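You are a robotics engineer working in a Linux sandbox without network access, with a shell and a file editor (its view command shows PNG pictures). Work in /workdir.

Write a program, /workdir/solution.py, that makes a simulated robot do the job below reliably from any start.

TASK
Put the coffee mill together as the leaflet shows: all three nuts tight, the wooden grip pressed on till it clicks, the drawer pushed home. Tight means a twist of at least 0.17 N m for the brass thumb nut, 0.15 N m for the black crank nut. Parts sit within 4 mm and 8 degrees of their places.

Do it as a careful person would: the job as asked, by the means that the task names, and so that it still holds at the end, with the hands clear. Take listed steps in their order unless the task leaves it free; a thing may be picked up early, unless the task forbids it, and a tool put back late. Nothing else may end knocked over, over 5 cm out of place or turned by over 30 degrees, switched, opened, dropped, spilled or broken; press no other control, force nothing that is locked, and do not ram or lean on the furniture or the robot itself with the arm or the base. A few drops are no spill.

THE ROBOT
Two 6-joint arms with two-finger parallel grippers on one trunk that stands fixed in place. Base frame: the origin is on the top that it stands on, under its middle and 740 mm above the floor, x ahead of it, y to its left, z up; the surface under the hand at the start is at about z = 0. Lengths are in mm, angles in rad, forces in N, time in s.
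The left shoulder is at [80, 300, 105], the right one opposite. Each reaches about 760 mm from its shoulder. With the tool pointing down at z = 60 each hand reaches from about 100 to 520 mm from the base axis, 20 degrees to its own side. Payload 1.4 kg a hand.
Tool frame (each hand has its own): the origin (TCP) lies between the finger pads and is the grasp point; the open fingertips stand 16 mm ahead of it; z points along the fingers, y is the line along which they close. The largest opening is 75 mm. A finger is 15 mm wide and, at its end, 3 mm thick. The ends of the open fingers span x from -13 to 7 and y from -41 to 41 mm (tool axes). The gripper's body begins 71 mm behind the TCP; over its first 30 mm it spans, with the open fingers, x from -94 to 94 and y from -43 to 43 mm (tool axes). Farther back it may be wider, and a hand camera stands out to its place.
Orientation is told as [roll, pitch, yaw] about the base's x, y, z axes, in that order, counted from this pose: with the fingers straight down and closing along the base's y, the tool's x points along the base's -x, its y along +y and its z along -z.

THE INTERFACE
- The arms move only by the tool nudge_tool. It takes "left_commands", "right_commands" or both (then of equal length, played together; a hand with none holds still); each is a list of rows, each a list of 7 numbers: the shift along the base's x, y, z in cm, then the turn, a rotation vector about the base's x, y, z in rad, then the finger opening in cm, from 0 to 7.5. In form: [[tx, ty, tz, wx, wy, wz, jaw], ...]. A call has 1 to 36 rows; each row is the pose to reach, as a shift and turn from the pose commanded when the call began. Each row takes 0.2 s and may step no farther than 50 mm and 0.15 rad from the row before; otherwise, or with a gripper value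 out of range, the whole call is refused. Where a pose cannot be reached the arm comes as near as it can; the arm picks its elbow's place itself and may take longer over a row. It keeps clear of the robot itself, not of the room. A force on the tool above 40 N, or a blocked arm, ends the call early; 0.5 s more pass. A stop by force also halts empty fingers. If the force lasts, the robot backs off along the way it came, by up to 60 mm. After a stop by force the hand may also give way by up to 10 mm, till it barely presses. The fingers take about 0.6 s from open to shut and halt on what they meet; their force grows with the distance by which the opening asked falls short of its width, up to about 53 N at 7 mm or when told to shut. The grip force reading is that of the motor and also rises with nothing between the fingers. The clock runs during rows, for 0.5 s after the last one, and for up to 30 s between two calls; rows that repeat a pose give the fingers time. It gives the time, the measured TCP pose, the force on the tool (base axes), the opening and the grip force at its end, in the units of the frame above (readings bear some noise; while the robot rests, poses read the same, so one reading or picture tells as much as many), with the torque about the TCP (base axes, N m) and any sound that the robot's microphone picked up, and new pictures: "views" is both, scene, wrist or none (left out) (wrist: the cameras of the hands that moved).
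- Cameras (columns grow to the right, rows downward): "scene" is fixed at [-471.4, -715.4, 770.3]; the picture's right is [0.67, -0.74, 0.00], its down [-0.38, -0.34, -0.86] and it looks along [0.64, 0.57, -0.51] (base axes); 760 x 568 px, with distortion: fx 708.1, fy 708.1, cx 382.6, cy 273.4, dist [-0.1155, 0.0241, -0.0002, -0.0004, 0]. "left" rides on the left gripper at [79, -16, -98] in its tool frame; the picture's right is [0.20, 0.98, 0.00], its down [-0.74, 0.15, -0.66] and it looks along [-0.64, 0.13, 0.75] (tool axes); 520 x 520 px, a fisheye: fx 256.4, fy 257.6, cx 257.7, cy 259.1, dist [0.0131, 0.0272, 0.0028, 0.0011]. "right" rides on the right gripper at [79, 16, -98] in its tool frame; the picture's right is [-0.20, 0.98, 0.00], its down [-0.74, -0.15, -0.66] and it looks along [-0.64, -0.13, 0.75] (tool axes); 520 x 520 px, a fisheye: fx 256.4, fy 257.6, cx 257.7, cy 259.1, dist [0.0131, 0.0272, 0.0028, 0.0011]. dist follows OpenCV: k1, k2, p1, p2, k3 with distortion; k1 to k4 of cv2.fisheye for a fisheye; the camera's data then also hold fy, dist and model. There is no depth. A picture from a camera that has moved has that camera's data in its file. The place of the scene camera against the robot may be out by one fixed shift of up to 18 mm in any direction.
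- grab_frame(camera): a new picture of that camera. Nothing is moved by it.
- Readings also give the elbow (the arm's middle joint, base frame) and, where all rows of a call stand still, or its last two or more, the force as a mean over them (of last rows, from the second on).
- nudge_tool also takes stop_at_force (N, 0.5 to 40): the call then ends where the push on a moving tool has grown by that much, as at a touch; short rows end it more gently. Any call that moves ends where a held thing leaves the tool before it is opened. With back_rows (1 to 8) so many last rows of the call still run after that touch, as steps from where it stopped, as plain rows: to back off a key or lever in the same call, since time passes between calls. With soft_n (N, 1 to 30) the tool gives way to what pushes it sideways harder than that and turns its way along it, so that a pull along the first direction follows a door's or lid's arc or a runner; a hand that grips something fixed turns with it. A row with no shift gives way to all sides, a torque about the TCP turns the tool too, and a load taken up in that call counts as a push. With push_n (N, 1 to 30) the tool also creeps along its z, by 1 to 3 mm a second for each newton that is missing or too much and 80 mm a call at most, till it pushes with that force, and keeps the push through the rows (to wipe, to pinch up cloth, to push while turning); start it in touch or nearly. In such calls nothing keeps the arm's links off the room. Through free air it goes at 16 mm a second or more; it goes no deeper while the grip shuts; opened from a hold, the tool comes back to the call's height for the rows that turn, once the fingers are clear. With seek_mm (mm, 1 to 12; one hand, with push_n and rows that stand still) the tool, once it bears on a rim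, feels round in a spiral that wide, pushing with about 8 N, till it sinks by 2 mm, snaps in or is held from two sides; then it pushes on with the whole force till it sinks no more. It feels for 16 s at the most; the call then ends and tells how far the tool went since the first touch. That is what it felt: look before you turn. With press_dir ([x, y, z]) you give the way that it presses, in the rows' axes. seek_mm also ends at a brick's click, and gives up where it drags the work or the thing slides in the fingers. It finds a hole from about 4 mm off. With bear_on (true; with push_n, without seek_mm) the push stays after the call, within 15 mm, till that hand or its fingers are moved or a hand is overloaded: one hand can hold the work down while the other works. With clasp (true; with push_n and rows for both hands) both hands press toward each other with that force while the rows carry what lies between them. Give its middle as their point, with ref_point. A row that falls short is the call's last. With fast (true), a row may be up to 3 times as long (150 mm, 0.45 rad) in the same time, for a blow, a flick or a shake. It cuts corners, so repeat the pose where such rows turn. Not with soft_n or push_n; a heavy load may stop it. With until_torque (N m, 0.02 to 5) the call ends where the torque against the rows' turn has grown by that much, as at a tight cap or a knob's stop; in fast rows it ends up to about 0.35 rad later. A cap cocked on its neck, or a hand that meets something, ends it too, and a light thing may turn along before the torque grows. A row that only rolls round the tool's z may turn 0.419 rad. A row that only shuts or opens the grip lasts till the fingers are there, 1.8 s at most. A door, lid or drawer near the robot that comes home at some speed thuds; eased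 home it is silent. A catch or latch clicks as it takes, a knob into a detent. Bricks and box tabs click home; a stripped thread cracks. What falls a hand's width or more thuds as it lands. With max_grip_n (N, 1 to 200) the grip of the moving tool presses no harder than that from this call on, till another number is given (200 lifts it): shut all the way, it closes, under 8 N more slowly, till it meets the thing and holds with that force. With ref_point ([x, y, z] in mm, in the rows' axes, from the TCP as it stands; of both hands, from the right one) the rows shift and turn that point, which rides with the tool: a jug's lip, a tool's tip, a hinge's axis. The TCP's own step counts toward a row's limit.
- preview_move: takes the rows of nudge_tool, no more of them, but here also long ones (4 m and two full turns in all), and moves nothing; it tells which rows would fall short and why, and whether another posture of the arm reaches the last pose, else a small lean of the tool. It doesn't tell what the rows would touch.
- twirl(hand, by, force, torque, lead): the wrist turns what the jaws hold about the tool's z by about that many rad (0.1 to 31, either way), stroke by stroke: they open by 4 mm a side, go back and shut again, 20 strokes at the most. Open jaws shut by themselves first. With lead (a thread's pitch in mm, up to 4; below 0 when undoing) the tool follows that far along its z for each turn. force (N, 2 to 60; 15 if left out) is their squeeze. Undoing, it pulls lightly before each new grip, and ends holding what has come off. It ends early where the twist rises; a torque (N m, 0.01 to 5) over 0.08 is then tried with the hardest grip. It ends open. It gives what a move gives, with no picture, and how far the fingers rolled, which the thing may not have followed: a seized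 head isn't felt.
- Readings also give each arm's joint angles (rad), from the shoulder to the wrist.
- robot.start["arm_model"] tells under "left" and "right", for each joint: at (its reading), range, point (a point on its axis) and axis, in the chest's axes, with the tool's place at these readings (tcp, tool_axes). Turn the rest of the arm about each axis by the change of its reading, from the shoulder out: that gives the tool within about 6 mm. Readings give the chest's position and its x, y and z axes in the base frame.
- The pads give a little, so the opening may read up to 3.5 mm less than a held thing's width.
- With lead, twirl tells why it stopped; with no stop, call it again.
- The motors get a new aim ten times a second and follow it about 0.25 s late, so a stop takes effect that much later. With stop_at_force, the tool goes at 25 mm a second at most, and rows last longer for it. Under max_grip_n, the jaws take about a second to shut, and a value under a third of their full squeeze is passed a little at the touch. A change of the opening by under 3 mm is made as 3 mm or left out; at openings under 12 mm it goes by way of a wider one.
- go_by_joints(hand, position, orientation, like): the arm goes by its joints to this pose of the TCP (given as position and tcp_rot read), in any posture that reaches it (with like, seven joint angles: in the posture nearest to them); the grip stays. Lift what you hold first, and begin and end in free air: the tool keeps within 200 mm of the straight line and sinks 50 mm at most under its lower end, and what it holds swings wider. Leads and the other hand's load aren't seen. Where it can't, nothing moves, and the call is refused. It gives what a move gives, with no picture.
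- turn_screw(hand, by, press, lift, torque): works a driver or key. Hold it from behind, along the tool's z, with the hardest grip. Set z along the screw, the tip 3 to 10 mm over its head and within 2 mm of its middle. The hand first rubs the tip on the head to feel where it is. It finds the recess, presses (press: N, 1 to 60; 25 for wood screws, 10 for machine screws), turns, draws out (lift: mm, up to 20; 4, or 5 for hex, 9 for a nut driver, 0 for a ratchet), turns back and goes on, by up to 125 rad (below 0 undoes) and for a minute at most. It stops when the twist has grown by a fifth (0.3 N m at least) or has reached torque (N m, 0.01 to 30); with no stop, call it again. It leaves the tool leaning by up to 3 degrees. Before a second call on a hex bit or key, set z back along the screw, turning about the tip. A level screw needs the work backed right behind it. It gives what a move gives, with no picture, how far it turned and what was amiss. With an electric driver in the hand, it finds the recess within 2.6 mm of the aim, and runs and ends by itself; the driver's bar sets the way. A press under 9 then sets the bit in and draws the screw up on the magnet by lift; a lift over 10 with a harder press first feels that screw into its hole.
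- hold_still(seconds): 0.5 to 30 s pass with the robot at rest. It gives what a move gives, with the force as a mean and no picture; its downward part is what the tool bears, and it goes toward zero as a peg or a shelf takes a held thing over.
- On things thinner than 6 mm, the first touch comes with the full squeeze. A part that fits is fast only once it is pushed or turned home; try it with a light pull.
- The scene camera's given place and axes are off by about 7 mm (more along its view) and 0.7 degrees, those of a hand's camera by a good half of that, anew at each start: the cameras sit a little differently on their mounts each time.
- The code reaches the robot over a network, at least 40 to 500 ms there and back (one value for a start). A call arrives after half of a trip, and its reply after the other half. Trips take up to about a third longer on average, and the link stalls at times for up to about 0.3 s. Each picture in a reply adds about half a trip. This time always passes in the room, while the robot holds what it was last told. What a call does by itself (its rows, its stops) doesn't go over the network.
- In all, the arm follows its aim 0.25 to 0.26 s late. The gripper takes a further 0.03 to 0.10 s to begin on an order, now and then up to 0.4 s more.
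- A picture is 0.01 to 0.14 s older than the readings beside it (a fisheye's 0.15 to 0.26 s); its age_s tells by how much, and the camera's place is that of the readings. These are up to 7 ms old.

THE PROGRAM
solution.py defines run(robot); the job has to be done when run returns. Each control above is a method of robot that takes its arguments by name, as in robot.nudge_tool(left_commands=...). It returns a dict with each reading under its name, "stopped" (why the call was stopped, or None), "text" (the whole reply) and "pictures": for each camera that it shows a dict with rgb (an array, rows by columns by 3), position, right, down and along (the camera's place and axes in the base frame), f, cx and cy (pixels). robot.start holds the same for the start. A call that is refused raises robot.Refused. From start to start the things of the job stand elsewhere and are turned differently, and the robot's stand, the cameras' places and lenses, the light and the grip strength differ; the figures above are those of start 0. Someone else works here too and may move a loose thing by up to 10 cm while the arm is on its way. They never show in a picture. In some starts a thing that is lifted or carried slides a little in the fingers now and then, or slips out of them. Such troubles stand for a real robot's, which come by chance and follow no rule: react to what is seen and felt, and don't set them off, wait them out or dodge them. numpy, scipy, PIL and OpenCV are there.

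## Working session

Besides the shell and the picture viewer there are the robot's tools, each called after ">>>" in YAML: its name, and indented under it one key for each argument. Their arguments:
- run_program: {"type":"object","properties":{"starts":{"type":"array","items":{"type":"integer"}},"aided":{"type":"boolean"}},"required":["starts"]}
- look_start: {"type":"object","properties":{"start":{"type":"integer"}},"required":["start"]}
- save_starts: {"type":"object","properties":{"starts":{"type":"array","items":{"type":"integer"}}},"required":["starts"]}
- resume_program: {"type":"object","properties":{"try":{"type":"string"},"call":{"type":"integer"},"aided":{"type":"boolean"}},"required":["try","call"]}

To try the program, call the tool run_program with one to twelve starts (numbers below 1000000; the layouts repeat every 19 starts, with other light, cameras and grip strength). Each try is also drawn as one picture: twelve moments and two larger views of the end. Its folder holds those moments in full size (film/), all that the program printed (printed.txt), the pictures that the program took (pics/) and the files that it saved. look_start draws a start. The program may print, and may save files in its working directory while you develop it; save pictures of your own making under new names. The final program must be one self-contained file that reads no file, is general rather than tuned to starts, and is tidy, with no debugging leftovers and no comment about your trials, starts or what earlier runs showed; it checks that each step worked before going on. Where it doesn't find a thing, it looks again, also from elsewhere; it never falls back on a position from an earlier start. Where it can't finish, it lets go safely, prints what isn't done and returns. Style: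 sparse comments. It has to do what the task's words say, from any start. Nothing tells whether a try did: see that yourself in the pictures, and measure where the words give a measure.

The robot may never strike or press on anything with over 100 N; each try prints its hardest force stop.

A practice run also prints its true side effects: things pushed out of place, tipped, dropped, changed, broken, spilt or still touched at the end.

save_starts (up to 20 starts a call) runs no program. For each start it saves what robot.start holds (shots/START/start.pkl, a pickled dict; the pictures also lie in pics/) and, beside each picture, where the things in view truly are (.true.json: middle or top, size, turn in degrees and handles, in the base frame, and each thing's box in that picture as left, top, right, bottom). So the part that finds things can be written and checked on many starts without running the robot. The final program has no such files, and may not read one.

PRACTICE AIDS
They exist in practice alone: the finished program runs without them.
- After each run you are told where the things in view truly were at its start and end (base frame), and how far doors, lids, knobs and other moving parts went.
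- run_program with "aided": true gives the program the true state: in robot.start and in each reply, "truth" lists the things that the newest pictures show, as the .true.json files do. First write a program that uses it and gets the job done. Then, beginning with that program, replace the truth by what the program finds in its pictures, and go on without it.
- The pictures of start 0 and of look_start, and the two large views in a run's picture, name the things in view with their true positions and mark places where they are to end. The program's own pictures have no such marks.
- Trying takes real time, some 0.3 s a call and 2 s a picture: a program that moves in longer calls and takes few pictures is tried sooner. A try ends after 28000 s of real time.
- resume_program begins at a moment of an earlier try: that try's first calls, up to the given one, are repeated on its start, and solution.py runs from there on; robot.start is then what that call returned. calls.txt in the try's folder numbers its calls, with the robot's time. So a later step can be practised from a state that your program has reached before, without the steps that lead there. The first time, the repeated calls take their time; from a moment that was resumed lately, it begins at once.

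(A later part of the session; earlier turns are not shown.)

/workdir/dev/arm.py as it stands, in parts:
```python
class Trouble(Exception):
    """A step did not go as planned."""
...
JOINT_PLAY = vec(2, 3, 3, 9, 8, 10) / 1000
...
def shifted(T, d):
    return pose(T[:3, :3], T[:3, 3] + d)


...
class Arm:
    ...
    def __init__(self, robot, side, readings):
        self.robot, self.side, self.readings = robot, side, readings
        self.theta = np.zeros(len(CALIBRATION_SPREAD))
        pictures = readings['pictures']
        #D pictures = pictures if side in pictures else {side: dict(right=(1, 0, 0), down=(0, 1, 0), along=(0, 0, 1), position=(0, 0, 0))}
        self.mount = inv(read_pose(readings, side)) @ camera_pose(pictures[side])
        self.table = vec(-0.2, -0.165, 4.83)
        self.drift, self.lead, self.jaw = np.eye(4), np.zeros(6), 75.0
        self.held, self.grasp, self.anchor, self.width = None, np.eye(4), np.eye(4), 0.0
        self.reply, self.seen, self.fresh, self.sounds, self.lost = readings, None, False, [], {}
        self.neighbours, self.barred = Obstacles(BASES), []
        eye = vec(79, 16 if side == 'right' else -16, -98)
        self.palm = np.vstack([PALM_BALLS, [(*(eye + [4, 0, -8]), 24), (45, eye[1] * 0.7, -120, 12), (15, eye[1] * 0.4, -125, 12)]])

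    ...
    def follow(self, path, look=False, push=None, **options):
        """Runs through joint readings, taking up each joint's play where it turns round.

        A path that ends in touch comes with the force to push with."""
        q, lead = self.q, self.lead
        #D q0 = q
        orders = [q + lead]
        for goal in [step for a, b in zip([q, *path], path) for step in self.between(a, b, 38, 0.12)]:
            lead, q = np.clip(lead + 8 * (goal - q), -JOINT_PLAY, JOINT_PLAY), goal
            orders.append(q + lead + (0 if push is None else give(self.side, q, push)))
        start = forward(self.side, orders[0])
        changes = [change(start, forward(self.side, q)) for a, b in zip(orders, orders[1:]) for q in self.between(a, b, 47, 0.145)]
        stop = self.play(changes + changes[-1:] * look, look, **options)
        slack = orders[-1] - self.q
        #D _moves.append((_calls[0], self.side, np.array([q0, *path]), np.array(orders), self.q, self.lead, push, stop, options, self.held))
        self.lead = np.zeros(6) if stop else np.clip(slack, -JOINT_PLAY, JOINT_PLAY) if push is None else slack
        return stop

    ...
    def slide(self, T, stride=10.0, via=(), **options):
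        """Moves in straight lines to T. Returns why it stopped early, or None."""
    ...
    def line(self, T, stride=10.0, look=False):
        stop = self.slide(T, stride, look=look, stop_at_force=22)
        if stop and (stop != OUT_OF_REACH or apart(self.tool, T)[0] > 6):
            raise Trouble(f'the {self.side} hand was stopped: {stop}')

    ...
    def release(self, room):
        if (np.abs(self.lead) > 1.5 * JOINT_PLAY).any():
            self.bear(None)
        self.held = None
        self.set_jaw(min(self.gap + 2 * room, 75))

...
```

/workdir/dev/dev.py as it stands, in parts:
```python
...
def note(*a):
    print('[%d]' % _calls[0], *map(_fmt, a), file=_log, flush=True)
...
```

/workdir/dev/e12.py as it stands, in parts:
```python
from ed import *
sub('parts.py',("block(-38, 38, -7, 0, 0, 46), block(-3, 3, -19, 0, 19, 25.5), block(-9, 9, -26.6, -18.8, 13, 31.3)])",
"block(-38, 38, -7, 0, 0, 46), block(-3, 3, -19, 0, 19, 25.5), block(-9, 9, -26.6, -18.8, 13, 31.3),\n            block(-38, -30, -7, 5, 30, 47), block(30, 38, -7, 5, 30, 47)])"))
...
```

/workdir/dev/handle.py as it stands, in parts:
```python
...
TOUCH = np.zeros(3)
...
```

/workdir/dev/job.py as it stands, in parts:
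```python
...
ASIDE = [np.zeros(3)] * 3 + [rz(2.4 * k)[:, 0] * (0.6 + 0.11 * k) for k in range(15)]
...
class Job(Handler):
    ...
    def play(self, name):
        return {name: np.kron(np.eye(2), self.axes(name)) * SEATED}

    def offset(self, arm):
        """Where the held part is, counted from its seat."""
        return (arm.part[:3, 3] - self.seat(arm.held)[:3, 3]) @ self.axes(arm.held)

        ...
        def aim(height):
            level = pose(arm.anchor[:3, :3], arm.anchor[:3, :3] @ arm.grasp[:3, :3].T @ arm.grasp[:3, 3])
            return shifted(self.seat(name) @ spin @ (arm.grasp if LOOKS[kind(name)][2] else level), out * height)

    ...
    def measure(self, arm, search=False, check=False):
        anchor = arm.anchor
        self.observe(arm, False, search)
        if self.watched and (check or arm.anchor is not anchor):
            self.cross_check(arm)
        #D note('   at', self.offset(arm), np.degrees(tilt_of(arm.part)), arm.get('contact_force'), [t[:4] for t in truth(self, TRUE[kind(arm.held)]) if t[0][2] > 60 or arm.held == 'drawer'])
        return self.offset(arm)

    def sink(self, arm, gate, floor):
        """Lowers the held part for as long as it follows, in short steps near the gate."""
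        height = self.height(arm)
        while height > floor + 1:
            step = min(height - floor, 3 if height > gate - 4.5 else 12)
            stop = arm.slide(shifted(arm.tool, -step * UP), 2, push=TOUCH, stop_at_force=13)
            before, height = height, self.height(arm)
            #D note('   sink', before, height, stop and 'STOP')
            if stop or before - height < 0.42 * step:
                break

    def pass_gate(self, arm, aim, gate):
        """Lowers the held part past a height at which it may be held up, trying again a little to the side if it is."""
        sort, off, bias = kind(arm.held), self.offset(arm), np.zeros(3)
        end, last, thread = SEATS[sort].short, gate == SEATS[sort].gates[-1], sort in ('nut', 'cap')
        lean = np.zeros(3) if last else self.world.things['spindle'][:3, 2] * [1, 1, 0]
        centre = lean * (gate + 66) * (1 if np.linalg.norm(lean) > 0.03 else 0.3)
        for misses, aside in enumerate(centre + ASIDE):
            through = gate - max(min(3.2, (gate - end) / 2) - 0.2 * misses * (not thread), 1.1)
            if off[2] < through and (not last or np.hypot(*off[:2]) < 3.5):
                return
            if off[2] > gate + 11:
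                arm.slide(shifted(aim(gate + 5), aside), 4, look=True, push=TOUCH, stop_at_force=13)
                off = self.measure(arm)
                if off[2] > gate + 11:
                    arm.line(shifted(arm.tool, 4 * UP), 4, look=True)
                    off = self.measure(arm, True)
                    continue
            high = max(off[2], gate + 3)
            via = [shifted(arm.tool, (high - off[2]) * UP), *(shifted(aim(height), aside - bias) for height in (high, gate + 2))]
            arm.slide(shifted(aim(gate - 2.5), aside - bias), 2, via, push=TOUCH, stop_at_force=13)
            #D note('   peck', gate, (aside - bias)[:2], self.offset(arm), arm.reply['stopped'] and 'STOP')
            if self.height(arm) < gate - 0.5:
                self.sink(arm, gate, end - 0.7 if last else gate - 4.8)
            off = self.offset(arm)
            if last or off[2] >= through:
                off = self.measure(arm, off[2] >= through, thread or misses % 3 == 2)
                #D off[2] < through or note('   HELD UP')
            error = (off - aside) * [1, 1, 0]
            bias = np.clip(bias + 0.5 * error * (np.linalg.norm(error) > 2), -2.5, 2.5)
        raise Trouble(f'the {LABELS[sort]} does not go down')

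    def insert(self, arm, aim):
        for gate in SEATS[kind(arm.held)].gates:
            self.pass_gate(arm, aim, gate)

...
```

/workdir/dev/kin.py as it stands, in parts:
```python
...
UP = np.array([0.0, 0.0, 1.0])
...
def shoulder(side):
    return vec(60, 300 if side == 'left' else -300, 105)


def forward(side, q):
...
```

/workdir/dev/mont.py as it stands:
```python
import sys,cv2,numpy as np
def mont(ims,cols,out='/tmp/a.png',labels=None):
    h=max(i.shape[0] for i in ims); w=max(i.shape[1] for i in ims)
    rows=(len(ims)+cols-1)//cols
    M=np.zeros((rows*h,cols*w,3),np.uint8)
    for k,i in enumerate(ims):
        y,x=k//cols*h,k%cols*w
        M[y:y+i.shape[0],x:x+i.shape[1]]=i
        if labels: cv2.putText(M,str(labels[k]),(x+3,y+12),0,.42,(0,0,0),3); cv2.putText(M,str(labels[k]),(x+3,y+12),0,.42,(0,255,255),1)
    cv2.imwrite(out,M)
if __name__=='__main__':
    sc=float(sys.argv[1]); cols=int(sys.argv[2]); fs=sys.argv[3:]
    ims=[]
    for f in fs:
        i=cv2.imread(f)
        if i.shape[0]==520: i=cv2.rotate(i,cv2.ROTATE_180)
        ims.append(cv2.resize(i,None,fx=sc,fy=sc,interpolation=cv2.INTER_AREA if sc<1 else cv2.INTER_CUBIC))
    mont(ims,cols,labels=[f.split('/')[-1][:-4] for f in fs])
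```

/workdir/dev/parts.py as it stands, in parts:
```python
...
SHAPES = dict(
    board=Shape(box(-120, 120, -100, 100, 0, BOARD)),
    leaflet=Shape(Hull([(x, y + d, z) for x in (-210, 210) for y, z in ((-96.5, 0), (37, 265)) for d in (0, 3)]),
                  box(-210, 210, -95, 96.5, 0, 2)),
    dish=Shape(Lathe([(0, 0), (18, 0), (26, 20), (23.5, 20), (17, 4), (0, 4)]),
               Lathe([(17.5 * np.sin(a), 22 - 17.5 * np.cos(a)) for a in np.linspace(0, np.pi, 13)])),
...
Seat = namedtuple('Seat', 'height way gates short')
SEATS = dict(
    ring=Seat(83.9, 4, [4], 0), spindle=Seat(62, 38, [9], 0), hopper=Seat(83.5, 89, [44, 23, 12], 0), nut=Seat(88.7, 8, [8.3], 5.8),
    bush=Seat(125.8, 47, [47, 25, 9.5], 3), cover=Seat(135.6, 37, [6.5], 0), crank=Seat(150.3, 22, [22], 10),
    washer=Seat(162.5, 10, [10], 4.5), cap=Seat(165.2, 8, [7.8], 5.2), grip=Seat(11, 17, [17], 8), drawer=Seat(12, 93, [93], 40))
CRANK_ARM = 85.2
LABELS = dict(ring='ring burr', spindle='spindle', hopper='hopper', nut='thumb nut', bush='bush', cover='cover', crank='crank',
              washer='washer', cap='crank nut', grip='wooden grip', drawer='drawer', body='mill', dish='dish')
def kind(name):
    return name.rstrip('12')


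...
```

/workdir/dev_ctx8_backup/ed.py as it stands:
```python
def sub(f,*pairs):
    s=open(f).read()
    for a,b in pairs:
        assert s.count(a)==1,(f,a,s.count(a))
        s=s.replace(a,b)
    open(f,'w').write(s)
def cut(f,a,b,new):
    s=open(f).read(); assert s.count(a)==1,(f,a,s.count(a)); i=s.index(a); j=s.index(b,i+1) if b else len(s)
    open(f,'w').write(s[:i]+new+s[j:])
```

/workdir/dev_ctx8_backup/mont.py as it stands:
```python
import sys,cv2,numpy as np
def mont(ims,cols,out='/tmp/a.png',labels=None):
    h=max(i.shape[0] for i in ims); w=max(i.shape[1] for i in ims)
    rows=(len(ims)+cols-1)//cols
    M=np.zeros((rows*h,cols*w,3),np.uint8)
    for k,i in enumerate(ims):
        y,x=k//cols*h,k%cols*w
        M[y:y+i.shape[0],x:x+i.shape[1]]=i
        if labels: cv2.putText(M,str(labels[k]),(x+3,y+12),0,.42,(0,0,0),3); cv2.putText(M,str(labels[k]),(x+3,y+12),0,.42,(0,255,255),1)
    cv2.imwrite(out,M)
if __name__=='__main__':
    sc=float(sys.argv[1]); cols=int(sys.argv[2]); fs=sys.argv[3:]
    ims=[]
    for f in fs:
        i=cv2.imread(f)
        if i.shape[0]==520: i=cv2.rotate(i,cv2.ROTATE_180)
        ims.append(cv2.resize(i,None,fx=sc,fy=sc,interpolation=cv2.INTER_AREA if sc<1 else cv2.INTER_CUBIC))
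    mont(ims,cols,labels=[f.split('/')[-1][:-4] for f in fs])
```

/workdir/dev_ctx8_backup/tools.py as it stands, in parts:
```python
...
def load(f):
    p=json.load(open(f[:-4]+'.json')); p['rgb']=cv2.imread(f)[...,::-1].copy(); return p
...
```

```bash
cd /workdir/dev; cat view.py; cat dev.py; cat ed.py; cat build.py
```

```text
ROWS = 372
GAIN = 64


class View:
    """The part of a hand camera's picture that its gripper leaves free, with the camera's pose and the colour gradients."""

    def __init__(self, pic, C):
        self.lens, self.C = Lens(pic), C
        #D self.rgb = np.array(pic['rgb'])[..., :3]
        smooth = cv2.GaussianBlur(np.float32(pic['rgb'])[:ROWS, :, :3], (0, 0), 0.8)
        self.gx, self.gy = (np.rint(cv2.Sobel(smooth, -1, k, 1 - k, scale=GAIN / 8)).astype(np.int16) for k in (1, 0))
        self.level = np.int16(GAIN * (cv2.GaussianBlur(smooth.mean(2), (0, 0), 1.5) + 25))
        w = smooth.shape[1]
        y, x = np.mgrid[:ROWS, :w]
        self.valid = (x > 2) & (y > 2) & (x < w - 3) & (y < ROWS - 3) & (np.hypot(x - w / 2, y - w / 2) < 0.555 * w)
        self.depth = np.int16(self.valid * 10000)
        r, g, b = np.log(smooth + 4).transpose(2, 0, 1)
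        self.colour = np.float16(np.dstack([r - g, b - g, g]))
        self.clipped = smooth[..., :2] > 228
        grip = np.log(np.mean(pic['rgb'][400:480, 200:320], (0, 1)) + 1)
        self.grey = grip[0] - grip[1]
        self.screens, self.materials = [], None

    def on_plane(self, uv, z):
        rays = self.lens.rays(uv) @ self.C[:3, :3].T
        return self.C[:3, 3] + rays * (z - self.C[2, 3]) / np.minimum(rays[..., 2:], -1e-3)

    def balance(self, table):
        """Sets the colours against that of the table top, which it measures if enough of it is in view."""
        uv = np.argwhere(self.valid[::5, ::5])[:, ::-1] * 5
        x, y, _ = self.on_plane(uv, 0).T
        colour = np.float32(self.colour[uv[:, 1], uv[:, 0]][(np.abs(x - 290) < 290) & (np.abs(y) < 600)])
        green = colour[(colour[:, 0] < self.grey - 0.12) & (colour[:, 2] > 3.9)]
        if len(green) > 250:
            table = np.median(green[green[:, 2] > np.percentile(green[:, 2], 30)], 0)
        red, blue, light = (self.colour - np.float32(table)).transpose(2, 0, 1)
        # An overexposed pixel is given the hue of pale wood or white that its blue suggests.
        blue = np.where(self.clipped[..., 1], np.minimum(blue, 0.12), blue)
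        red = np.where(self.clipped[..., 0], np.maximum(red, np.minimum(0.28 - blue / 2, 0.42)), red)
        self.colour = np.float16(np.dstack([red, blue, light]))
        return table

    def mask_hand(self, mount, gap):
        """Notes for each pixel how far the camera sees before its own hand is in the way."""
        top, bottom = 180, 366
        y, x = np.mgrid[top:bottom:2, :self.depth.shape[1]:2]
        rays = self.lens.rays(np.stack([x, y], -1) + 0.5) @ mount[:3, :3].T
        near = np.full(x.shape, 1e4, np.float32)
        for sign in (1, -1):
            eye, ray = mount[:3, 3] * [1, sign, 1] - [0, gap / 2, 0], rays * [1, sign, 1]
            for part in FINGER.solids:
                slope = ray @ part.planes[:, :3].T + 1e-9
                t = (0.6 - part.planes[:, 3] - part.planes[:, :3] @ eye) / slope
                enter, leave = np.where(slope < 0, t, 0).max(-1), np.where(slope > 0, t, 1e4).min(-1)
                near = np.where(enter < leave, np.minimum(near, enter + 3), near)
        near = cv2.erode(np.kron(near, np.ones((2, 2))).astype(np.float32), np.ones((3, 3), np.uint8))
        self.depth[top:bottom] = np.minimum(self.depth[top:bottom], near[:, :self.depth.shape[1]] + 0.5)
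        self.depth[bottom:] = 0
        self.valid = self.depth > 1e3

    def sees(self, uv, far=1e3):
        h, w = self.depth.shape
        row, col = np.clip(uv[..., 1] + 0.5, 0, h - 1).astype(int), np.clip(uv[..., 0] + 0.5, 0, w - 1).astype(int)
        return self.depth[row, col] > far

    def pixels(self, P):
        return self.lens.project(apply(inv(self.C), P))

    def outline(self, shape, T, others=(), px=3.0):
        """Visible edge samples of a shape whose pose in the camera's frame is T."""
        eye = inv(T)[:3, 3]
        step = px * np.linalg.norm(eye - shape.middle) / self.lens.f[0]
        P, D, kind, index = shape.edges(eye, step)
        Q = apply(T, P)
        uv = self.lens.project(Q)
        along = self.lens.project(Q + 0.1 * D @ T[:3, :3].T) - uv
        size = np.linalg.norm(along, axis=1)
        far = np.linalg.norm(Q, axis=1)
        keep = self.sees(uv, far) & (Q[:, 2] > 5) & (size * far > 0.03 * self.lens.f[0])
        for other, U in [*others, *self.screens]:
            if other is not shape and keep.any():
                Ui = inv(U)
                keep[keep] = ~other.hides(apply(Ui, Q[keep]), Ui[:3, 3])
        along = along[keep] / size[keep, None]
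        return Outline(P[keep], uv[keep], np.c_[-along[:, 1], along[:, 0]], kind[keep], far[keep], index[keep], step)

    def across(self, uv, normal):
        """Gradient across the edge, and how far it stands out as an edge of that direction (0 to 1)."""
        gx, gy = sample(self.gx, uv), sample(self.gy, uv)
        nx, ny = normal[..., :1], normal[..., 1:]
        g2, t2 = ((gx * nx + gy * ny) ** 2).sum(-1), ((gy * nx - gx * ny) ** 2).sum(-1)
        contrast = g2 / (0.055 * sample(self.level, uv)) ** 2
        return np.sqrt(g2) / GAIN, contrast / (1 + contrast) * (g2 / (g2 + t2 + 1e-6)) ** 3

    def peaks(self, line, reach):
        s = np.arange(-reach - 1.0, reach + 2)
        uv = line.uv[:, None] + line.normal[:, None] * s[:, None]
        g, quality = self.across(uv, line.normal[:, None])
        a, b, c = g[:, :-2], g[:, 1:-1], g[:, 2:]
        top = (b > a) & (b >= c) & self.sees(uv[:, 1:-1], line.far[:, None])
        place = s[1:-1] + np.where(top, 0.5 * (a - c) / np.minimum(a - 2 * b + c, -1e-6), 0)
        return place, top * quality[:, 1:-1] * np.sqrt(b / (g.max(1, keepdims=True) + 1e-6))


Outline = namedtuple('Outline', 'points uv normal kind far index step')
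Fit = namedtuple('Fit', 'x cov score seen')


def sample(image, uv):
    flat = np.ascontiguousarray(uv, np.float32).reshape(-1, 2)
    if not len(flat):
        return np.zeros(uv.shape[:-1] + image.shape[2:], np.float32)
    grid = np.resize(flat, (-(-len(flat) // 256), 256, 2))
    out = cv2.remap(image, grid, None, cv2.INTER_LINEAR, borderMode=cv2.BORDER_REPLICATE)
    return np.float32(out.reshape((-1,) + image.shape[2:])[:len(flat)].reshape(uv.shape[:-1] + image.shape[2:]))


def moved(T, x, about=None):
    """T shifted by x[:3] and turned by x[3:] about a point (outer axes)."""
    R, c = rot(x[3:6]), T[:3, 3] if about is None else about
    return pose(R @ T[:3, :3], R @ (T[:3, 3] - c) + c + x[:3])


def match(place, quality, shift, width):
    gap = place - shift[:, None]
    w = quality * np.exp(-0.5 * (gap / width) ** 2)
    total = w.sum(1)
    return (w * place).sum(1) / (total + 1e-9), total / (total + 0.2), total


def fit(items, poses, prior, x=None, reaches=(7, 4, 2, 2)):
    """Edge fit of the (view, shape) items; poses(x) gives their poses in the cameras' frames."""
    prior = np.asarray(prior, float)
    info = np.diag(prior ** -2.0) if prior.ndim == 1 else np.linalg.inv(prior)
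    n = len(info)
    x = np.zeros(n) if x is None else np.array(x, float)
    H, score, seen = info, np.zeros(len(items)), np.zeros(len(items), int)
    for reach in reaches:
        Ts, nudged = poses(x), [poses(x + 1e-4 * e) for e in np.eye(n)]
        J, found, owner, weight = [], [], [], []
        for k, (view, shape) in enumerate(items):
            others = [(s, T) for (v, s), T in zip(items, Ts) if v is view]
            line = view.outline(shape, Ts[k], others)
            dT = np.array([U[k][:3] for U in nudged])
            uv = view.lens.project(line.points @ dT[:, :, :3].transpose(0, 2, 1) + dT[:, None, :, 3])
            J.append(((uv - line.uv) * line.normal).sum(-1).T / 1e-4)
            found.append(view.peaks(line, reach))
            owner.append(np.full(len(line.uv), k))
            weight.append(np.where(line.kind == 2, 1.0, 0.4))
        J, owner, weight = np.vstack(J), np.concatenate(owner), np.concatenate(weight)
        place, quality = (np.vstack(a) for a in zip(*found))
        dx = np.zeros(n)
        for width in np.geomspace(max(reach / 1.6, 1.0), max(reach / 4, 0.7), 8):
            target, w, _ = match(place, quality, J @ dx, width)
            w = w * weight / (2.5 * width ** 2)
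            H = info + J.T @ (J * w[:, None])
            dx = np.linalg.solve(H, J.T @ (w * target) - info @ x)
        x = x + dx
        support = np.minimum(match(place, quality, J @ dx, 0.8)[2], 1)
        seen = np.bincount(owner, minlength=len(items))
        score = np.bincount(owner, support * weight, len(items)) / (np.bincount(owner, weight, len(items)) + 1e-6)
    return Fit(x, np.linalg.inv(H), score, seen)
import pickle, base64, time, traceback, zlib
np.set_printoptions(precision=2, suppress=True, linewidth=200)
_calls = [0]; _shown = [0]; _log = open('log.txt', 'w'); _truth = {}
def _fmt(a):
    if isinstance(a, list): return '[' + ' '.join(map(_fmt, a)) + ']'
    if isinstance(a, (float, np.floating)): return '%.2f' % a
    if isinstance(a, tuple): return '(' + ' '.join(map(_fmt, a)) + ')'
    if isinstance(a, np.ndarray) and a.shape == (6,) and a.dtype == float and np.abs(a[3:]).max() < 3.2: return '%s%s' % (a[:3], np.degrees(a[3:]).round(1))
    return str(a)
def note(*a):
    print('[%d]' % _calls[0], *map(_fmt, a), file=_log, flush=True)
_USUAL = {'stopped', 'pictures', 'truth', 'text', 'clock', 'chest position', 'chest axes'} | {a + '_' + b for a in ('left', 'right') for b in ('position', 'tcp_rot', 'contact_force', 'torque', 'finger_gap', 'gripper_force', 'joint angles', 'elbow')}
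class Spy:
    def __init__(s, robot): s.robot, s.start, s.Refused = robot, robot.start, robot.Refused; s.f = open('trace.txt', 'w')
    def __getattr__(s, name):
        def call(**kw):
            _calls[0] += 1
            r = getattr(s.robot, name)(**kw)
            side = kw.get('hand') or ('left' if 'left_commands' in kw else 'right')
            rows = kw.get(side + '_commands')
            print(_calls[0], name, side, rows and (len(rows), np.round(rows[-1], 2).tolist()), {k: v for k, v in kw.items() if 'commands' not in k},
                  *(r.get(side + '_' + k) for k in ('position', 'contact_force', 'torque', 'finger_gap')), r.get('stopped'),
                  {k: v for k, v in r.items() if k not in _USUAL and 'mean' not in k and 'joints allow' not in k}, file=s.f, flush=True)
            s.last = r
            return r
        return call
def show(view, things, tag, centre=None, half=None, size=480):
    Ts = [(SHAPES[kind(n)], inv(view.C) @ T) for n, T in things.items()]
    name = list(things)[-1]
    if centre is None: centre, half = middle(name, things[name]), SHAPES[kind(name)].radius + 22
    c = view.pixels(centre); k = -size / 2 / (half * view.lens.f[0] / np.linalg.norm(centre - view.C[:3, 3]))
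    A = np.array([[k, 0, size / 2 - k * c[0]], [0, k, size / 2 - k * c[1]]])
    im = cv2.warpAffine(view.rgb[..., ::-1].astype(np.uint8), A, (size, size), flags=cv2.INTER_CUBIC)
    for s, T in Ts:
        l = view.outline(s, T, Ts)
        for (u, v), kd in zip(l.uv @ A[:, :2].T + A[:, 2], l.kind):
            if 0 <= u < size - 1 and 0 <= v < size - 1: im[int(v):int(v) + 2, int(u):int(u) + 2] = (255, 0, 255) if kd == 2 else (255, 255, 0)
    cv2.imwrite('o%04d_%s_%s.png' % (_calls[0], tag, name), im)
    pickle.dump((view.arm.side, view.q, view.gap, view.C, view.arm.mount, things, view.arm.held), open('o%04d_%s.pkl' % (_calls[0], tag), 'wb'))
def _strip(d, *no): return {k: v for k, v in d.items() if k not in no}
def checkpoint(job, tag):
    state = (_calls[0], _strip(vars(job), 'robot', 'readings', 'arms', 'world'), [_strip(vars(a), 'robot', 'readings', 'reply', 'seen', 'neighbours') for a in job.arms], job.world and vars(job.world), _strip(job.readings, 'pictures'))
    open('state_%04d_%s.pkl' % (_calls[0], tag), 'wb').write(pickle.dumps(state)); note('---- checkpoint', tag); pickle.dump(_moves, open('moves.pkl', 'wb'))
_job = []; _troubles = []; _moves = []
def resumed(job):
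    _job.append(job)
    job.robot = Spy(job.robot)
    for a in job.arms: a.robot = job.robot
    if STATE:
        _calls[0], own, arms, world, _ = pickle.loads(zlib.decompress(base64.b64decode(STATE)))
        vars(job).update(own); job.world = World(world['boards']); vars(job.world).update(world)
        for a, d in zip(job.arms, arms): vars(a).update(_strip(d, 'palm', 'reply')); a.table = a.table if a.table[0] < 1 else vec(a.table[0] - a.table[1], a.table[2] - a.table[1], a.table[1])
    return job
_run = run
def run(robot):
    try: _run(robot); print(_calls[0], 'calls;', _troubles); checkpoint(_job[0], 'end')
    except Exception:
        note(traceback.format_exc()); checkpoint(_job[0], 'crash'); print(''.join(traceback.format_exc().splitlines(True)[-6:]))
def truth(job, word):
    return [(t['centre'], t['foot_top_z'], t['yaw'], t['tilt'], {k: v for k, v in t.items() if k not in ('name', 'centre', 'foot_top_z', 'yaw', 'tilt', 'size', 'box')}) for t in job.robot.last.get('truth', []) if word in t['name']]

TRUE = dict(ring='ring burr', spindle='burr spindle', hopper='copper hopper', nut='thumb', bush='bush', cover='cover', crank='mill crank', washer='washer', cap='black crank', grip='grip', drawer='drawer')
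def sub(f,*pairs):
    s=open(f).read()
    for a,b in pairs:
        assert s.count(a)==1,(f,a,s.count(a))
        s=s.replace(a,b)
    open(f,'w').write(s)
def cut(f,a,b,new):
    s=open(f).read(); assert s.count(a)==1,(f,a,s.count(a)); i=s.index(a); j=s.index(b,i+1) if b else len(s)
    open(f,'w').write(s[:i]+new+s[j:])
"""build.py final | dev [state.pkl] [extra.py]"""
import sys,re,os,base64,zlib
D=os.path.dirname(os.path.abspath(__file__)); a=sys.argv[1:]
parts=[open(f'{D}/{m}.py').read().strip('\n') for m in open(D+'/modules.txt').read().split()]
src='\n\n\n'.join(parts)+'\n'
if a[0]=='final': src=re.sub(r'(?m)^ *#D .*\n','',src)
else:
    st=[x for x in a if x.endswith('.pkl')]; ex=[x for x in a if x.endswith('.py')]
    src=src.replace('#D ','')+'\nSTATE=%r\n'%(base64.b64encode(zlib.compress(open(st[0],'rb').read())) if st else None)+open(D+'/dev.py').read()+''.join('\n'+open(x).read() for x in ex)
    if st: print('resume',st[0].split('/')[-2],int(st[0].split('state_')[1][:4]))
open(D+'/../solution.py','w').write(src); compile(src,'solution.py','exec'); print(len(src.splitlines()),'lines')
```

```bash
cd /workdir/dev; cat t37.py; cat py; cat st; cat lg; ls ../runs | tail -30
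```

```text
from off import *
M=pickle.load(open(sys.argv[1]+'/moves.pkl','rb')); a,b=map(int,sys.argv[2:4]); last=None; acc=0
for c,side,path,orders,q,lead,push,stop,opt,held in M:
    if a<=c<=b and held:
        if last is not None: acc=acc+orders[0]-last
        last=orders[-1]
        print(c,'order-q',((orders[-1]-q)*1000).round(0),'true',((orders[-1]-q-acc)*1000).round(0),'left mm',change(forward(side,q),forward(side,path[-1]))[:3].round(1),push is not None,stop and 'STOP' or '')
#!/bin/bash
OMP_NUM_THREADS=1 PYTHONPATH=/workdir/dev:$PYTHONPATH exec python "$@"
#!/bin/bash
# st RUNPREFIX: per step: calls/held-ups
for d in /workdir/runs/$1*/; do [ -f $d/log.txt ] && awk -v d=$(basename $d) '/=====/{n=substr($1,2)+0; if(name!="")s=s" "name":"n-n0 (h?"h"h:"") (t?"T"t:""); name=$4=="first"?"nut1":$4=="second"?"nut2":$4=="finding"?"sv":$5=="nut"?"cap":$4; n0=n;h=0;t=0} /HELD UP/{h++} /TROUBLE/{t++} /^\[/{m=substr($1,2)+0} END{print substr(d,10) s" "name":"m-n0 (h?"h"h:"") (t?"T"t:"")}' $d/log.txt; done
#!/bin/bash
# lg RUN [width] [from] [to]: log without obs lines (OBS=1 keeps them)
cat /workdir/runs/$1*/log.txt | sed 's/np.float64//g; s/  */ /g; s/\.00//g; s/stopped in row \([0-9]*\) (\(left\|right\) hand)/stop\1/' | awk -v a=${3:-0} -v b=${4:-99999} '/^\[[0-9]+\]/{n=substr($1,2)+0} n>=a&&n<=b' | { [ -n "$OBS" ] && cat || grep -v -E "\] obs |slipped"; } | grep -v "turn [1-9].*None" | cut -c1-${2:-200}
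039_start33
039_start34
040_start38
040_start39
040_start40
040_start41
040_start42
040_start43
040_start44
040_start45
041_start59
041_start60
041_start61
041_start62
041_start63
041_start64
041_start65
041_start66
041_start67
041_start69
042_start78
042_start79
042_start80
042_start81
042_start82
042_start83
042_start84
042_start85
042_start86
042_start88
```

```bash
cd /workdir/dev; cat > t39.py <<'E'
from off import *
import glob,collections
R=collections.defaultdict(list)
for d in sorted(glob.glob('../runs/04[12]_*/moves.pkl')):
    M=pickle.load(open(d,'rb'))
    for k,(c,side,path,orders,q,lead,push,stop,opt,held) in enumerate(M[:-1]):
        if stop or len(path)<3 or 'until_torque' in opt or 'push_n' in opt: continue
        P=[forward(side,x)[:3,3] for x in (path[-2],path[-1],q,path[0])]
        dv=P[1]-P[0]
        if dv[2]>-0.85*np.linalg.norm(dv) or np.linalg.norm(dv)<0.3: continue
        n=M[k+1]; later=forward(side,n[2][0])[2,3]-P[1][2] if n[1]==side else np.nan
        tot=P[3][2]-P[1][2]
        if push is not None and tot<9: continue
        R[(kind(held) if held else '-',push is not None)].append((P[2][2]-P[1][2],later,np.linalg.norm(P[1][:2]-shoulder(side)[:2]),tot,n[0]-c))
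for k in sorted(R):
    a=np.array(R[k]); print(k,len(a),'short med/20/80',np.percentile(a[:,0],[50,20,80]).round(1),'later',np.nanpercentile(a[:,1],[50,20,80]).round(1),'r',np.median(a[:,2]).round(),'tot',np.median(a[:,3]).round())
E
./py t39.py
```

```text
('-', False) 546 short med/20/80 [-0.3 -1.3  0.5] later [-0.4 -1.4  0.5] r 283.0 tot 18.0
('bush', False) 10 short med/20/80 [ 0.3 -1.1  1. ] later [-0.2 -0.8  0.4] r 307.0 tot -134.0
('bush', True) 20 short med/20/80 [-0.  -1.2  0.8] later [-0.  -1.2  0.8] r 281.0 tot 12.0
('cap', False) 9 short med/20/80 [ 0.  -0.7  1.3] later [-0.7 -0.8 -0.4] r 305.0 tot -132.0
('cap', True) 5 short med/20/80 [ 0.8 -0.1  1.3] later [ 0.8 -0.1  1.3] r 305.0 tot 10.0
('cover', False) 8 short med/20/80 [1.3 0.3 2.8] later [nan nan nan] r 317.0 tot -135.0
('cover', True) 10 short med/20/80 [-0.6 -2.2  0.9] later [-0.6 -2.2  0.9] r 283.0 tot 38.0
('crank', False) 16 short med/20/80 [ 0.5 -0.4  0.9] later [0.6 0.3 0.9] r 278.0 tot 39.0
('crank', True) 8 short med/20/80 [ 0.5 -0.   1.8] later [ 0.5 -0.   1.8] r 279.0 tot 10.0
('drawer', False) 8 short med/20/80 [-1.1 -2.2  0.6] later [-1.1 -2.2  0.6] r 363.0 tot 15.0
('grip', False) 8 short med/20/80 [-0.9 -1.1 -0.3] later [-0.1 -0.2 -0.1] r 373.0 tot -141.0
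('grip', True) 6 short med/20/80 [0.8 0.3 2.3] later [0.8 0.3 2.3] r 401.0 tot 11.0
('hopper', False) 15 short med/20/80 [-0.8 -2.1  0.1] later [-1.9 -2.7 -1.1] r 270.0 tot -136.0
('hopper', True) 31 short med/20/80 [ 0.3 -0.4  1.2] later [ 0.3 -0.4  1.2] r 305.0 tot 12.0
('nut', False) 20 short med/20/80 [ 0.5 -0.6  1.6] later [-0.8 -0.9 -0.5] r 322.0 tot -57.0
('nut', True) 13 short med/20/80 [ 0.3 -0.4  1.2] later [ 0.2 -0.5  1.7] r 308.0 tot 10.0
('ring', False) 20 short med/20/80 [-0.  -1.3  0.5] later [-1.4 -1.4 -1.4] r 293.0 tot -51.0
('ring', True) 10 short med/20/80 [1.1 0.2 1.8] later [1.1 0.2 1.8] r 312.0 tot 11.0
('spindle', False) 19 short med/20/80 [-0.6 -1.   0.8] later [5.5 5.5 5.5] r 286.0 tot -61.0
('spindle', True) 12 short med/20/80 [0.6 0.2 1. ] later [0.6 0.2 1. ] r 296.0 tot 34.0
('washer', False) 7 short med/20/80 [-1.2 -2.9 -0.8] later [nan nan nan] r 465.0 tot -127.0
('washer', True) 4 short med/20/80 [-0.7 -1.1 -0.2] later [-0.7 -1.1 -0.2] r 463.0 tot 10.0
numpy/lib/_nanfunctions_impl.py:1406: RuntimeWarning: All-NaN slice encountered
  return _nanquantile_unchecked(
```

```bash
cd /workdir/dev; cat > e13.py <<'E'
from ed import *
sub('arm.py',
("self.drift, self.lead, self.jaw = np.eye(4), np.zeros(6), 75.0","self.drift, self.lead, self.order, self.jaw = np.eye(4), np.zeros(6), None, 75.0"),
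("""        q, lead = self.q, self.lead
""","""        q = self.q
        lead = self.lead if self.order is None else self.order - q
"""),
("""        stop = self.play(changes + changes[-1:] * look, look, **options)
        slack = orders[-1] - self.q
""","""        self.order = None
        stop = self.play(changes + changes[-1:] * look, look, **options)
"""),
("""        self.lead = np.zeros(6) if stop else np.clip(slack, -JOINT_PLAY, JOINT_PLAY) if push is None else slack
""","""        self.lead = np.zeros(6) if stop else np.clip(orders[-1] - self.q, -JOINT_PLAY, JOINT_PLAY)
        self.order = None if stop or push is None else orders[-1]
"""),
("if (np.abs(self.lead) > 1.5 * JOINT_PLAY).any():","if self.order is not None and (np.abs(self.order - self.q) > 1.5 * JOINT_PLAY).any():"))
cut('job.py',"    def sink(self","    def insert(self",'''    def sink(self, arm, gate, floor):
        """Lowers the held part for as long as it follows, in short steps near the gate."""
        height = self.height(arm)
        while height > floor + 1:
            step = min(height - floor, 3.5 if height > gate - 4.5 else 12)
            stop = arm.slide(shifted(arm.tool, -step * UP), 2, push=TOUCH, stop_at_force=13)
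            before, height = height, self.height(arm)
            #D note('   sink', before, height, stop and 'STOP')
            if stop or before - height < 0.36 * step:
                break

    def pass_gate(self, arm, aim, gate):
        """Lowers the held part past a height at which it may be held up, trying again a little to the side if it is."""
        sort, off, bias, entered = kind(arm.held), self.offset(arm), np.zeros(3), False
        end, last, thread = SEATS[sort].short, gate == SEATS[sort].gates[-1], sort in ('nut', 'cap')
        floor = end - 0.7 if last else gate - 5.5
        proof = (gate - end) / 2 if gate - end < 5 else min(0.62 * (gate - end), 4.5 if last else 3.2)
        lean = np.zeros(3) if last else self.world.things['spindle'][:3, 2] * [1, 1, 0]
        centre = lean * (gate + 66) * (1 if np.linalg.norm(lean) > 0.03 else 0.3)
        for misses, aside in enumerate(centre + ASIDE):
            through = gate - max(proof - 0.15 * misses * (end == 0), 1.2)
            if off[2] < through and (not last or np.hypot(*off[:2]) < 3.5):
                return
            if off[2] > gate + 11:
                arm.slide(shifted(aim(gate + 5), aside), 4, look=True, push=TOUCH, stop_at_force=13)
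                off = self.measure(arm)
                if off[2] > gate + 11:
                    arm.line(shifted(arm.tool, 4 * UP), 4, look=True)
                    off = self.measure(arm, True)
                    continue
            entered = through <= off[2] < gate - 1.3 and not entered
            if entered:
                aside, via, goal = centre, [], max(off[2] - 3.5, floor)
            else:
                high, goal = max(off[2], gate + 3), gate - 2.5 - min(0.3 * misses, SHAPES[sort].radius / 20, 2)
                via = [shifted(arm.tool, (high - off[2]) * UP), *(shifted(aim(height), aside - bias) for height in (high, gate + 2))]
            arm.slide(shifted(aim(goal), aside - bias), 2, via, push=TOUCH, stop_at_force=13)
            #D note('   push on' if entered else '   peck', gate, (aside - bias)[:2], self.offset(arm), arm.reply['stopped'] and 'STOP')
            if self.height(arm) < (off[2] - 1.2 if entered else gate - 0.5):
                self.sink(arm, gate, floor)
            off = self.offset(arm)
            if last or off[2] >= through:
                off = self.measure(arm, off[2] >= through, thread or misses % 3 == 2)
                #D off[2] < through or note('   HELD UP')
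            error = (off - aside) * [1, 1, 0]
            bias = np.clip(bias + 0.5 * error * (np.linalg.norm(error) > 2), -2.5, 2.5)
        raise Trouble(f'the {LABELS[sort]} does not go down')

''')
sub('parts.py',("washer=Seat(162.5, 10, [10], 4.5)","washer=Seat(162.5, 10, [10], 3.5)"))
E
python e13.py; grep -n "lead\b" *.py | grep -v "^e[0-9]\|^t[0-9]\|^x" | head -20; cat t33.py; cat rp.py
```

```text
arm.py:55:    """How far the commands must lead the soft joints for the tool to push with a force."""
arm.py:91:        self.drift, self.lead, self.order, self.jaw = np.eye(4), np.zeros(6), None, 75.0
arm.py:197:        lead = self.lead if self.order is None else self.order - q
arm.py:199:        orders = [q + lead]
arm.py:201:            lead, q = np.clip(lead + 8 * (goal - q), -JOINT_PLAY, JOINT_PLAY), goal
arm.py:202:            orders.append(q + lead + (0 if push is None else give(self.side, q, push)))
arm.py:207:        #D _moves.append((_calls[0], self.side, np.array([q0, *path]), np.array(orders), self.q, self.lead, push, stop, options, self.held))
arm.py:208:        self.lead = np.zeros(6) if stop else np.clip(orders[-1] - self.q, -JOINT_PLAY, JOINT_PLAY)
m1.py:9:        call,side,path,orders,got,lead,push,stop,opt,held=m
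m1.py:11:        R.append(dict(f=f,call=call,side=side,path=path,orders=orders,got=got,lead=lead,opt=opt,held=held))
m1.py:21:    print(r['call'],r['side'][0],'want',(r['path'][-1]-r['path'][0])*1e3,'cmd',(r['orders'][-1]-r['orders'][0])*1e3,'got',(r['got']-r['path'][0])*1e3,'lead0',r['lead']*1e3,len(r['orders'])-1,forward(r['side'],r['got'])[:3,3]-forward(r['side'],r['path'][-1])[:3,3])
m2.py:4:    call,side,path,orders,got,lead,push,stop,opt,held=m
m2.py:5:    if a<=call<=b: print(call,side[0],'want',(path[-1]-path[0])*1e3,'cmd',(orders[-1]-orders[0])*1e3,'got',(got-path[0])*1e3,'lead0',lead*1e3,len(orders)-1,forward(side,got)[:3,3]-forward(side,path[-1])[:3,3], 'P' if push is not None else '', stop and stop[:20] or '')
m3.py:7:L=np.array([r['lead'] for r in small])*1e3
m4.py:17:W=np.array([r['path'][-1]-r['path'][0] for p,r in X])*1e3; L=np.array([r['lead'] for p,r in X])*1e3; C=np.array([r['orders'][-1]-r['orders'][0] for p,r in X])*1e3
"""two-view hold on saved pairs"""
from off import *
import re
for s in sys.argv[1:]:
    run=glob.glob(f'../runs/*_start{s}')[-1]; job=load_job(sorted(glob.glob(run+'/state_*step3.pkl') or glob.glob(run+'/state_*step2.pkl'))[0])
    calls=[int(l.split()[0]) for l in open(run+'/trace.txt') if "'views': 'wrist'" in l]
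    pics=sorted(glob.glob(run+'/pics/*.png'),key=lambda f:int(os.path.basename(f).split('_')[0]))[3:]
    pic={c:os.path.basename(p)[:-4] for c,p in zip(calls,pics)}; L=open(run+'/log.txt').read().split('\n'); last=None
    for i,ln in enumerate(L):
        m=re.match(r'\[(\d+)\] +cross (.*)',ln)
        if not m: continue
        n=int(m[1])
        for k in range(n-1,n-9,-1):
            f=run+'/o%04d_obs.pkl'%k
            if os.path.exists(f) and pickle.load(open(f,'rb'))[6]: name=pickle.load(open(f,'rb'))[6]; break
        else: continue
        if (name,)==last: continue
        last=(name,)
        own=load_view(job,run,pic[k],os.path.basename(f)); v=load_view(job,run,pic[n],'o%04d_obs.pkl'%n); T=own.things[name]
        class A: held=name; mount=own.arm.mount; tool=own.C@inv(mount); grasp=inv(T)@tool; seen=own; gap=own.gap
        for w in (own,v): w.screens=[(SHAPES[x],inv(w.C)@w.things[x]) for x in ('body','hopper') if x in w.things and x!=name]
        v.screens+=finger_screens(A,v); t=time.time()
        g=two_view_hold(A,v); tr=next((l for l in L[i:] if re.match(r'\[\d+\] +at ',l)),''); tr=re.findall(r'\] -?\d+ (\d+)\)',tr)
        if g is None: print(s,n,name,'none'); continue
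        U=A.tool@inv(g); ray=unit(middle(name,T)-own.C[:3,3])
        print(s,n,name,'tilt %.1f -> %.1f'%(np.degrees(tilt_of(T)),np.degrees(tilt_of(U))),'true',tr,'ray %.1f'%((middle(name,U)-middle(name,T))@ray),'| old',m[2],'%.1fs'%(time.time()-t))
"""replays of a run folder's pictures"""
from off import *
import re,ast
def shots(run,upto=10**9):
    """[(call, side, readings)] for every wrist picture; call 0 is the start"""
    files=sorted(f for f in glob.glob(run+'/pics/*.json') if 'true' not in f and 'scene' not in f); files.sort(key=lambda f:int(os.path.basename(f).split('_')[0]))
    calls=[(int(l.split()[0]),l.split()[2],float(re.search(r'\] ([\d.]+) (None|stopped|[a-z])',l.split("'views'")[1])[1])) for l in open(run+'/trace.txt') if "'views': 'wrist'" in l]
    calls=[(0,'left',75.),(0,'right',75.)]+calls
    Q={m[0]:m[4] for m in pickle.load(open(run+'/moves.pkl','rb'))}; mount={}; out=[]
    for (c,side,gap),f in zip(calls,files):
        assert side in f,(c,side,f)
        if c in Q and side not in mount: mount[side]=inv(forward(side,Q[c]))@camera_pose(json.load(open(f)))
    for (c,side,gap),f in zip(calls,files):
        if c>upto: break
        out.append((c,side,Lazy(f,side,gap,mount[side])))
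    return out
class Lazy:
    def __init__(s,*a): s.a=a
    def __call__(s):
        f,side,gap,mount=s.a; d=json.load(open(f)); d['rgb']=cv2.imread(f[:-5]+'.png')[...,::-1]; T=camera_pose(d)@inv(mount)
        U,_,V=np.linalg.svd(T[:3,:3]); R=U@V
        return {'pictures':{side:d},side+'_position':T[:3,3],side+'_tcp_rot':Rotation.from_matrix(R@DOWN).as_euler('xyz'),side+'_finger_gap':gap}
def start_job(run,upto=23):
    S=shots(run,upto); a,b=S[0][2](),S[1][2](); start={**a,**b,'pictures':{**a['pictures'],**b['pictures']}}
    job=Job(Fake(start)); job.views=[]
    def sweep(arm):
        out=[]
        for c,side,r in S:
            if side==arm.side and c<=22: job.readings.update(r()); out.append(arm.view())
        job.views+=out; return out
    job.sweep=sweep; job.sweeps=1; job.face_drawer=lambda v:0
    return job
def view_at(job,run,call,tag='obs'):
    """the picture of a call with the camera pose that the run fitted"""
    c,side,r=[s for s in shots(run,call)][-1]; arm=job.arms[side=='left']; job.readings.update(r())
    _,q,gap,C,mount,things,held=pickle.load(open(f'{run}/o{call:04d}_{tag}.pkl','rb'))
    v=arm.view(); v.C=C; v.mask_hand(mount,gap); v.balance(arm.table); v.things=things; arm.mount=mount
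    arm.drift=np.eye(4); arm.drift=C@inv(mount)@inv(arm.tool)
    return v
```

```bash
cd /workdir/dev; ./lg 042_start79 220 | grep -n -A40 "===== 2" | head -70
```

```text
32:[38] ===== 2 spindle
33-[38] ---- checkpoint step2
34-[40] locate spindle [(0.33 1.30 0) (0.32 1.30 0) (0.32 1.20 0)]
35-[41] locate spindle [(0.42 3.30 0) (0.42 3.30 0) (0.14 -0.20 15) (0.15 -0.50 3)]
36-[41] plan spindle left 1.70 19.51 20 [-1.81 0. 71.6 ]
37-[45] gripped spindle 8.80 9.80 [-0.42 0.09 -0.45][ 0. 0.1 -0.3]
38-[45] in hand [ 2.69 -0.1 -0.29][-0. 0.6 -0.4] 0.29
39-[47] at mill 0.53
40-[48] watch right [-105.32 -187.67 -0.68] [ 0.56 -0.51 -0.65]
41-[48] cross 0.18 [2.89 0.36 3.27][-0.1 0.9 0.2] 1.27
42-[49] at [ 2.85 -0.86 16.62] 2.53 [0.50 -1.60 2.60] [([268 71 118] [62 173] -173 1)]
43-[50] peck 9 [0. 0.] [ 4.43 -3.5 16.3 ] STOP
44-[51] at [ 4.37 -2.99 16.45] 2.82 [-2.40 2.70 0.20] [([268 70 118] [62 173] -173 2)]
45-[51] HELD UP
46-[52] peck 9 [-2.18 1.5 ] [ 4.34 -2.86 16.27] STOP
47-[53] at [ 4.43 -3.12 16.49] 2.92 [-1 2.40 -0.30] [([268 70 118] [62 173] -173 1)]
48-[53] HELD UP
49-[54] peck 9 [-2.5 2.5] [ 4.33 -3.22 16.47] STOP
50-[56] cross 0.24 [1.72 0.3 4.4 ][ 0.1 1.7 -0. ] 2.83
51-[56] at [ 4.64 -3.18 16.6 ] 3.06 [-1 1 -0.50] [([268 70 118] [62 173] -173 1)]
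52-[56] HELD UP
53-[57] peck 9 [-1.9 2.5] [ 4.82 -3.27 16.85] STOP
54-[58] at [ 4.74 -3. 16.6 ] 3.22 [-0.90 1.40 1.60] [([268 70 118] [62 173] -174 1)]
55-[58] HELD UP
56-[59] peck 9 [-3.02 2.98] [ 4.98 -2.63 16.57] STOP
57-[60] at [ 4.76 -3.25 16.92] 3.68 [-1.90 2.60 -1.60] [([268 70 118] [62 173] -174 1)]
58-[60] HELD UP
59-[61] peck 9 [-2.43 1.68] [ 4.95 -3.12 16.81] STOP
60-[63] cross 0.21 [0.4 0.5 4.58][-0.1 0.3 0.1] 3.70
61-[63] at [ 4.99 -3.26 16.84] 3.31 [-1.50 2.10 -0.10] [([268 70 118] [62 173] -174 1)]
62-[63] HELD UP
63-[64] peck 9 [-1.93 3.24] [ 5.3 -2.96 17.37] STOP
64-[65] at [ 4.71 -2.75 16.61] 3.16 [-1.40 1.40 -0.30] [([268 70 118] [62 173] -173 1)]
65-[65] HELD UP
66-[66] peck 9 [-3.52 2.32] [ 3.59 -3.67 16.37] STOP
67-[67] at [ 4.59 -3.05 16.67] 2.91 [-1.10 2 0.20] [([268 70 118] [62 173] -173 1)]
68-[67] HELD UP
69-[68] peck 9 [-1.53 1.88] [ 4.26 -3.61 16.64] STOP
70-[70] cross 0.22 [1.19 0.42 4.37][-0. 1. 0.1] 3.09
71-[70] at [ 4.95 -3.47 16.71] 3.11 [-0.10 0.60 0.70] [([268 70 118] [62 173] -174 1)]
72-[70] HELD UP
```

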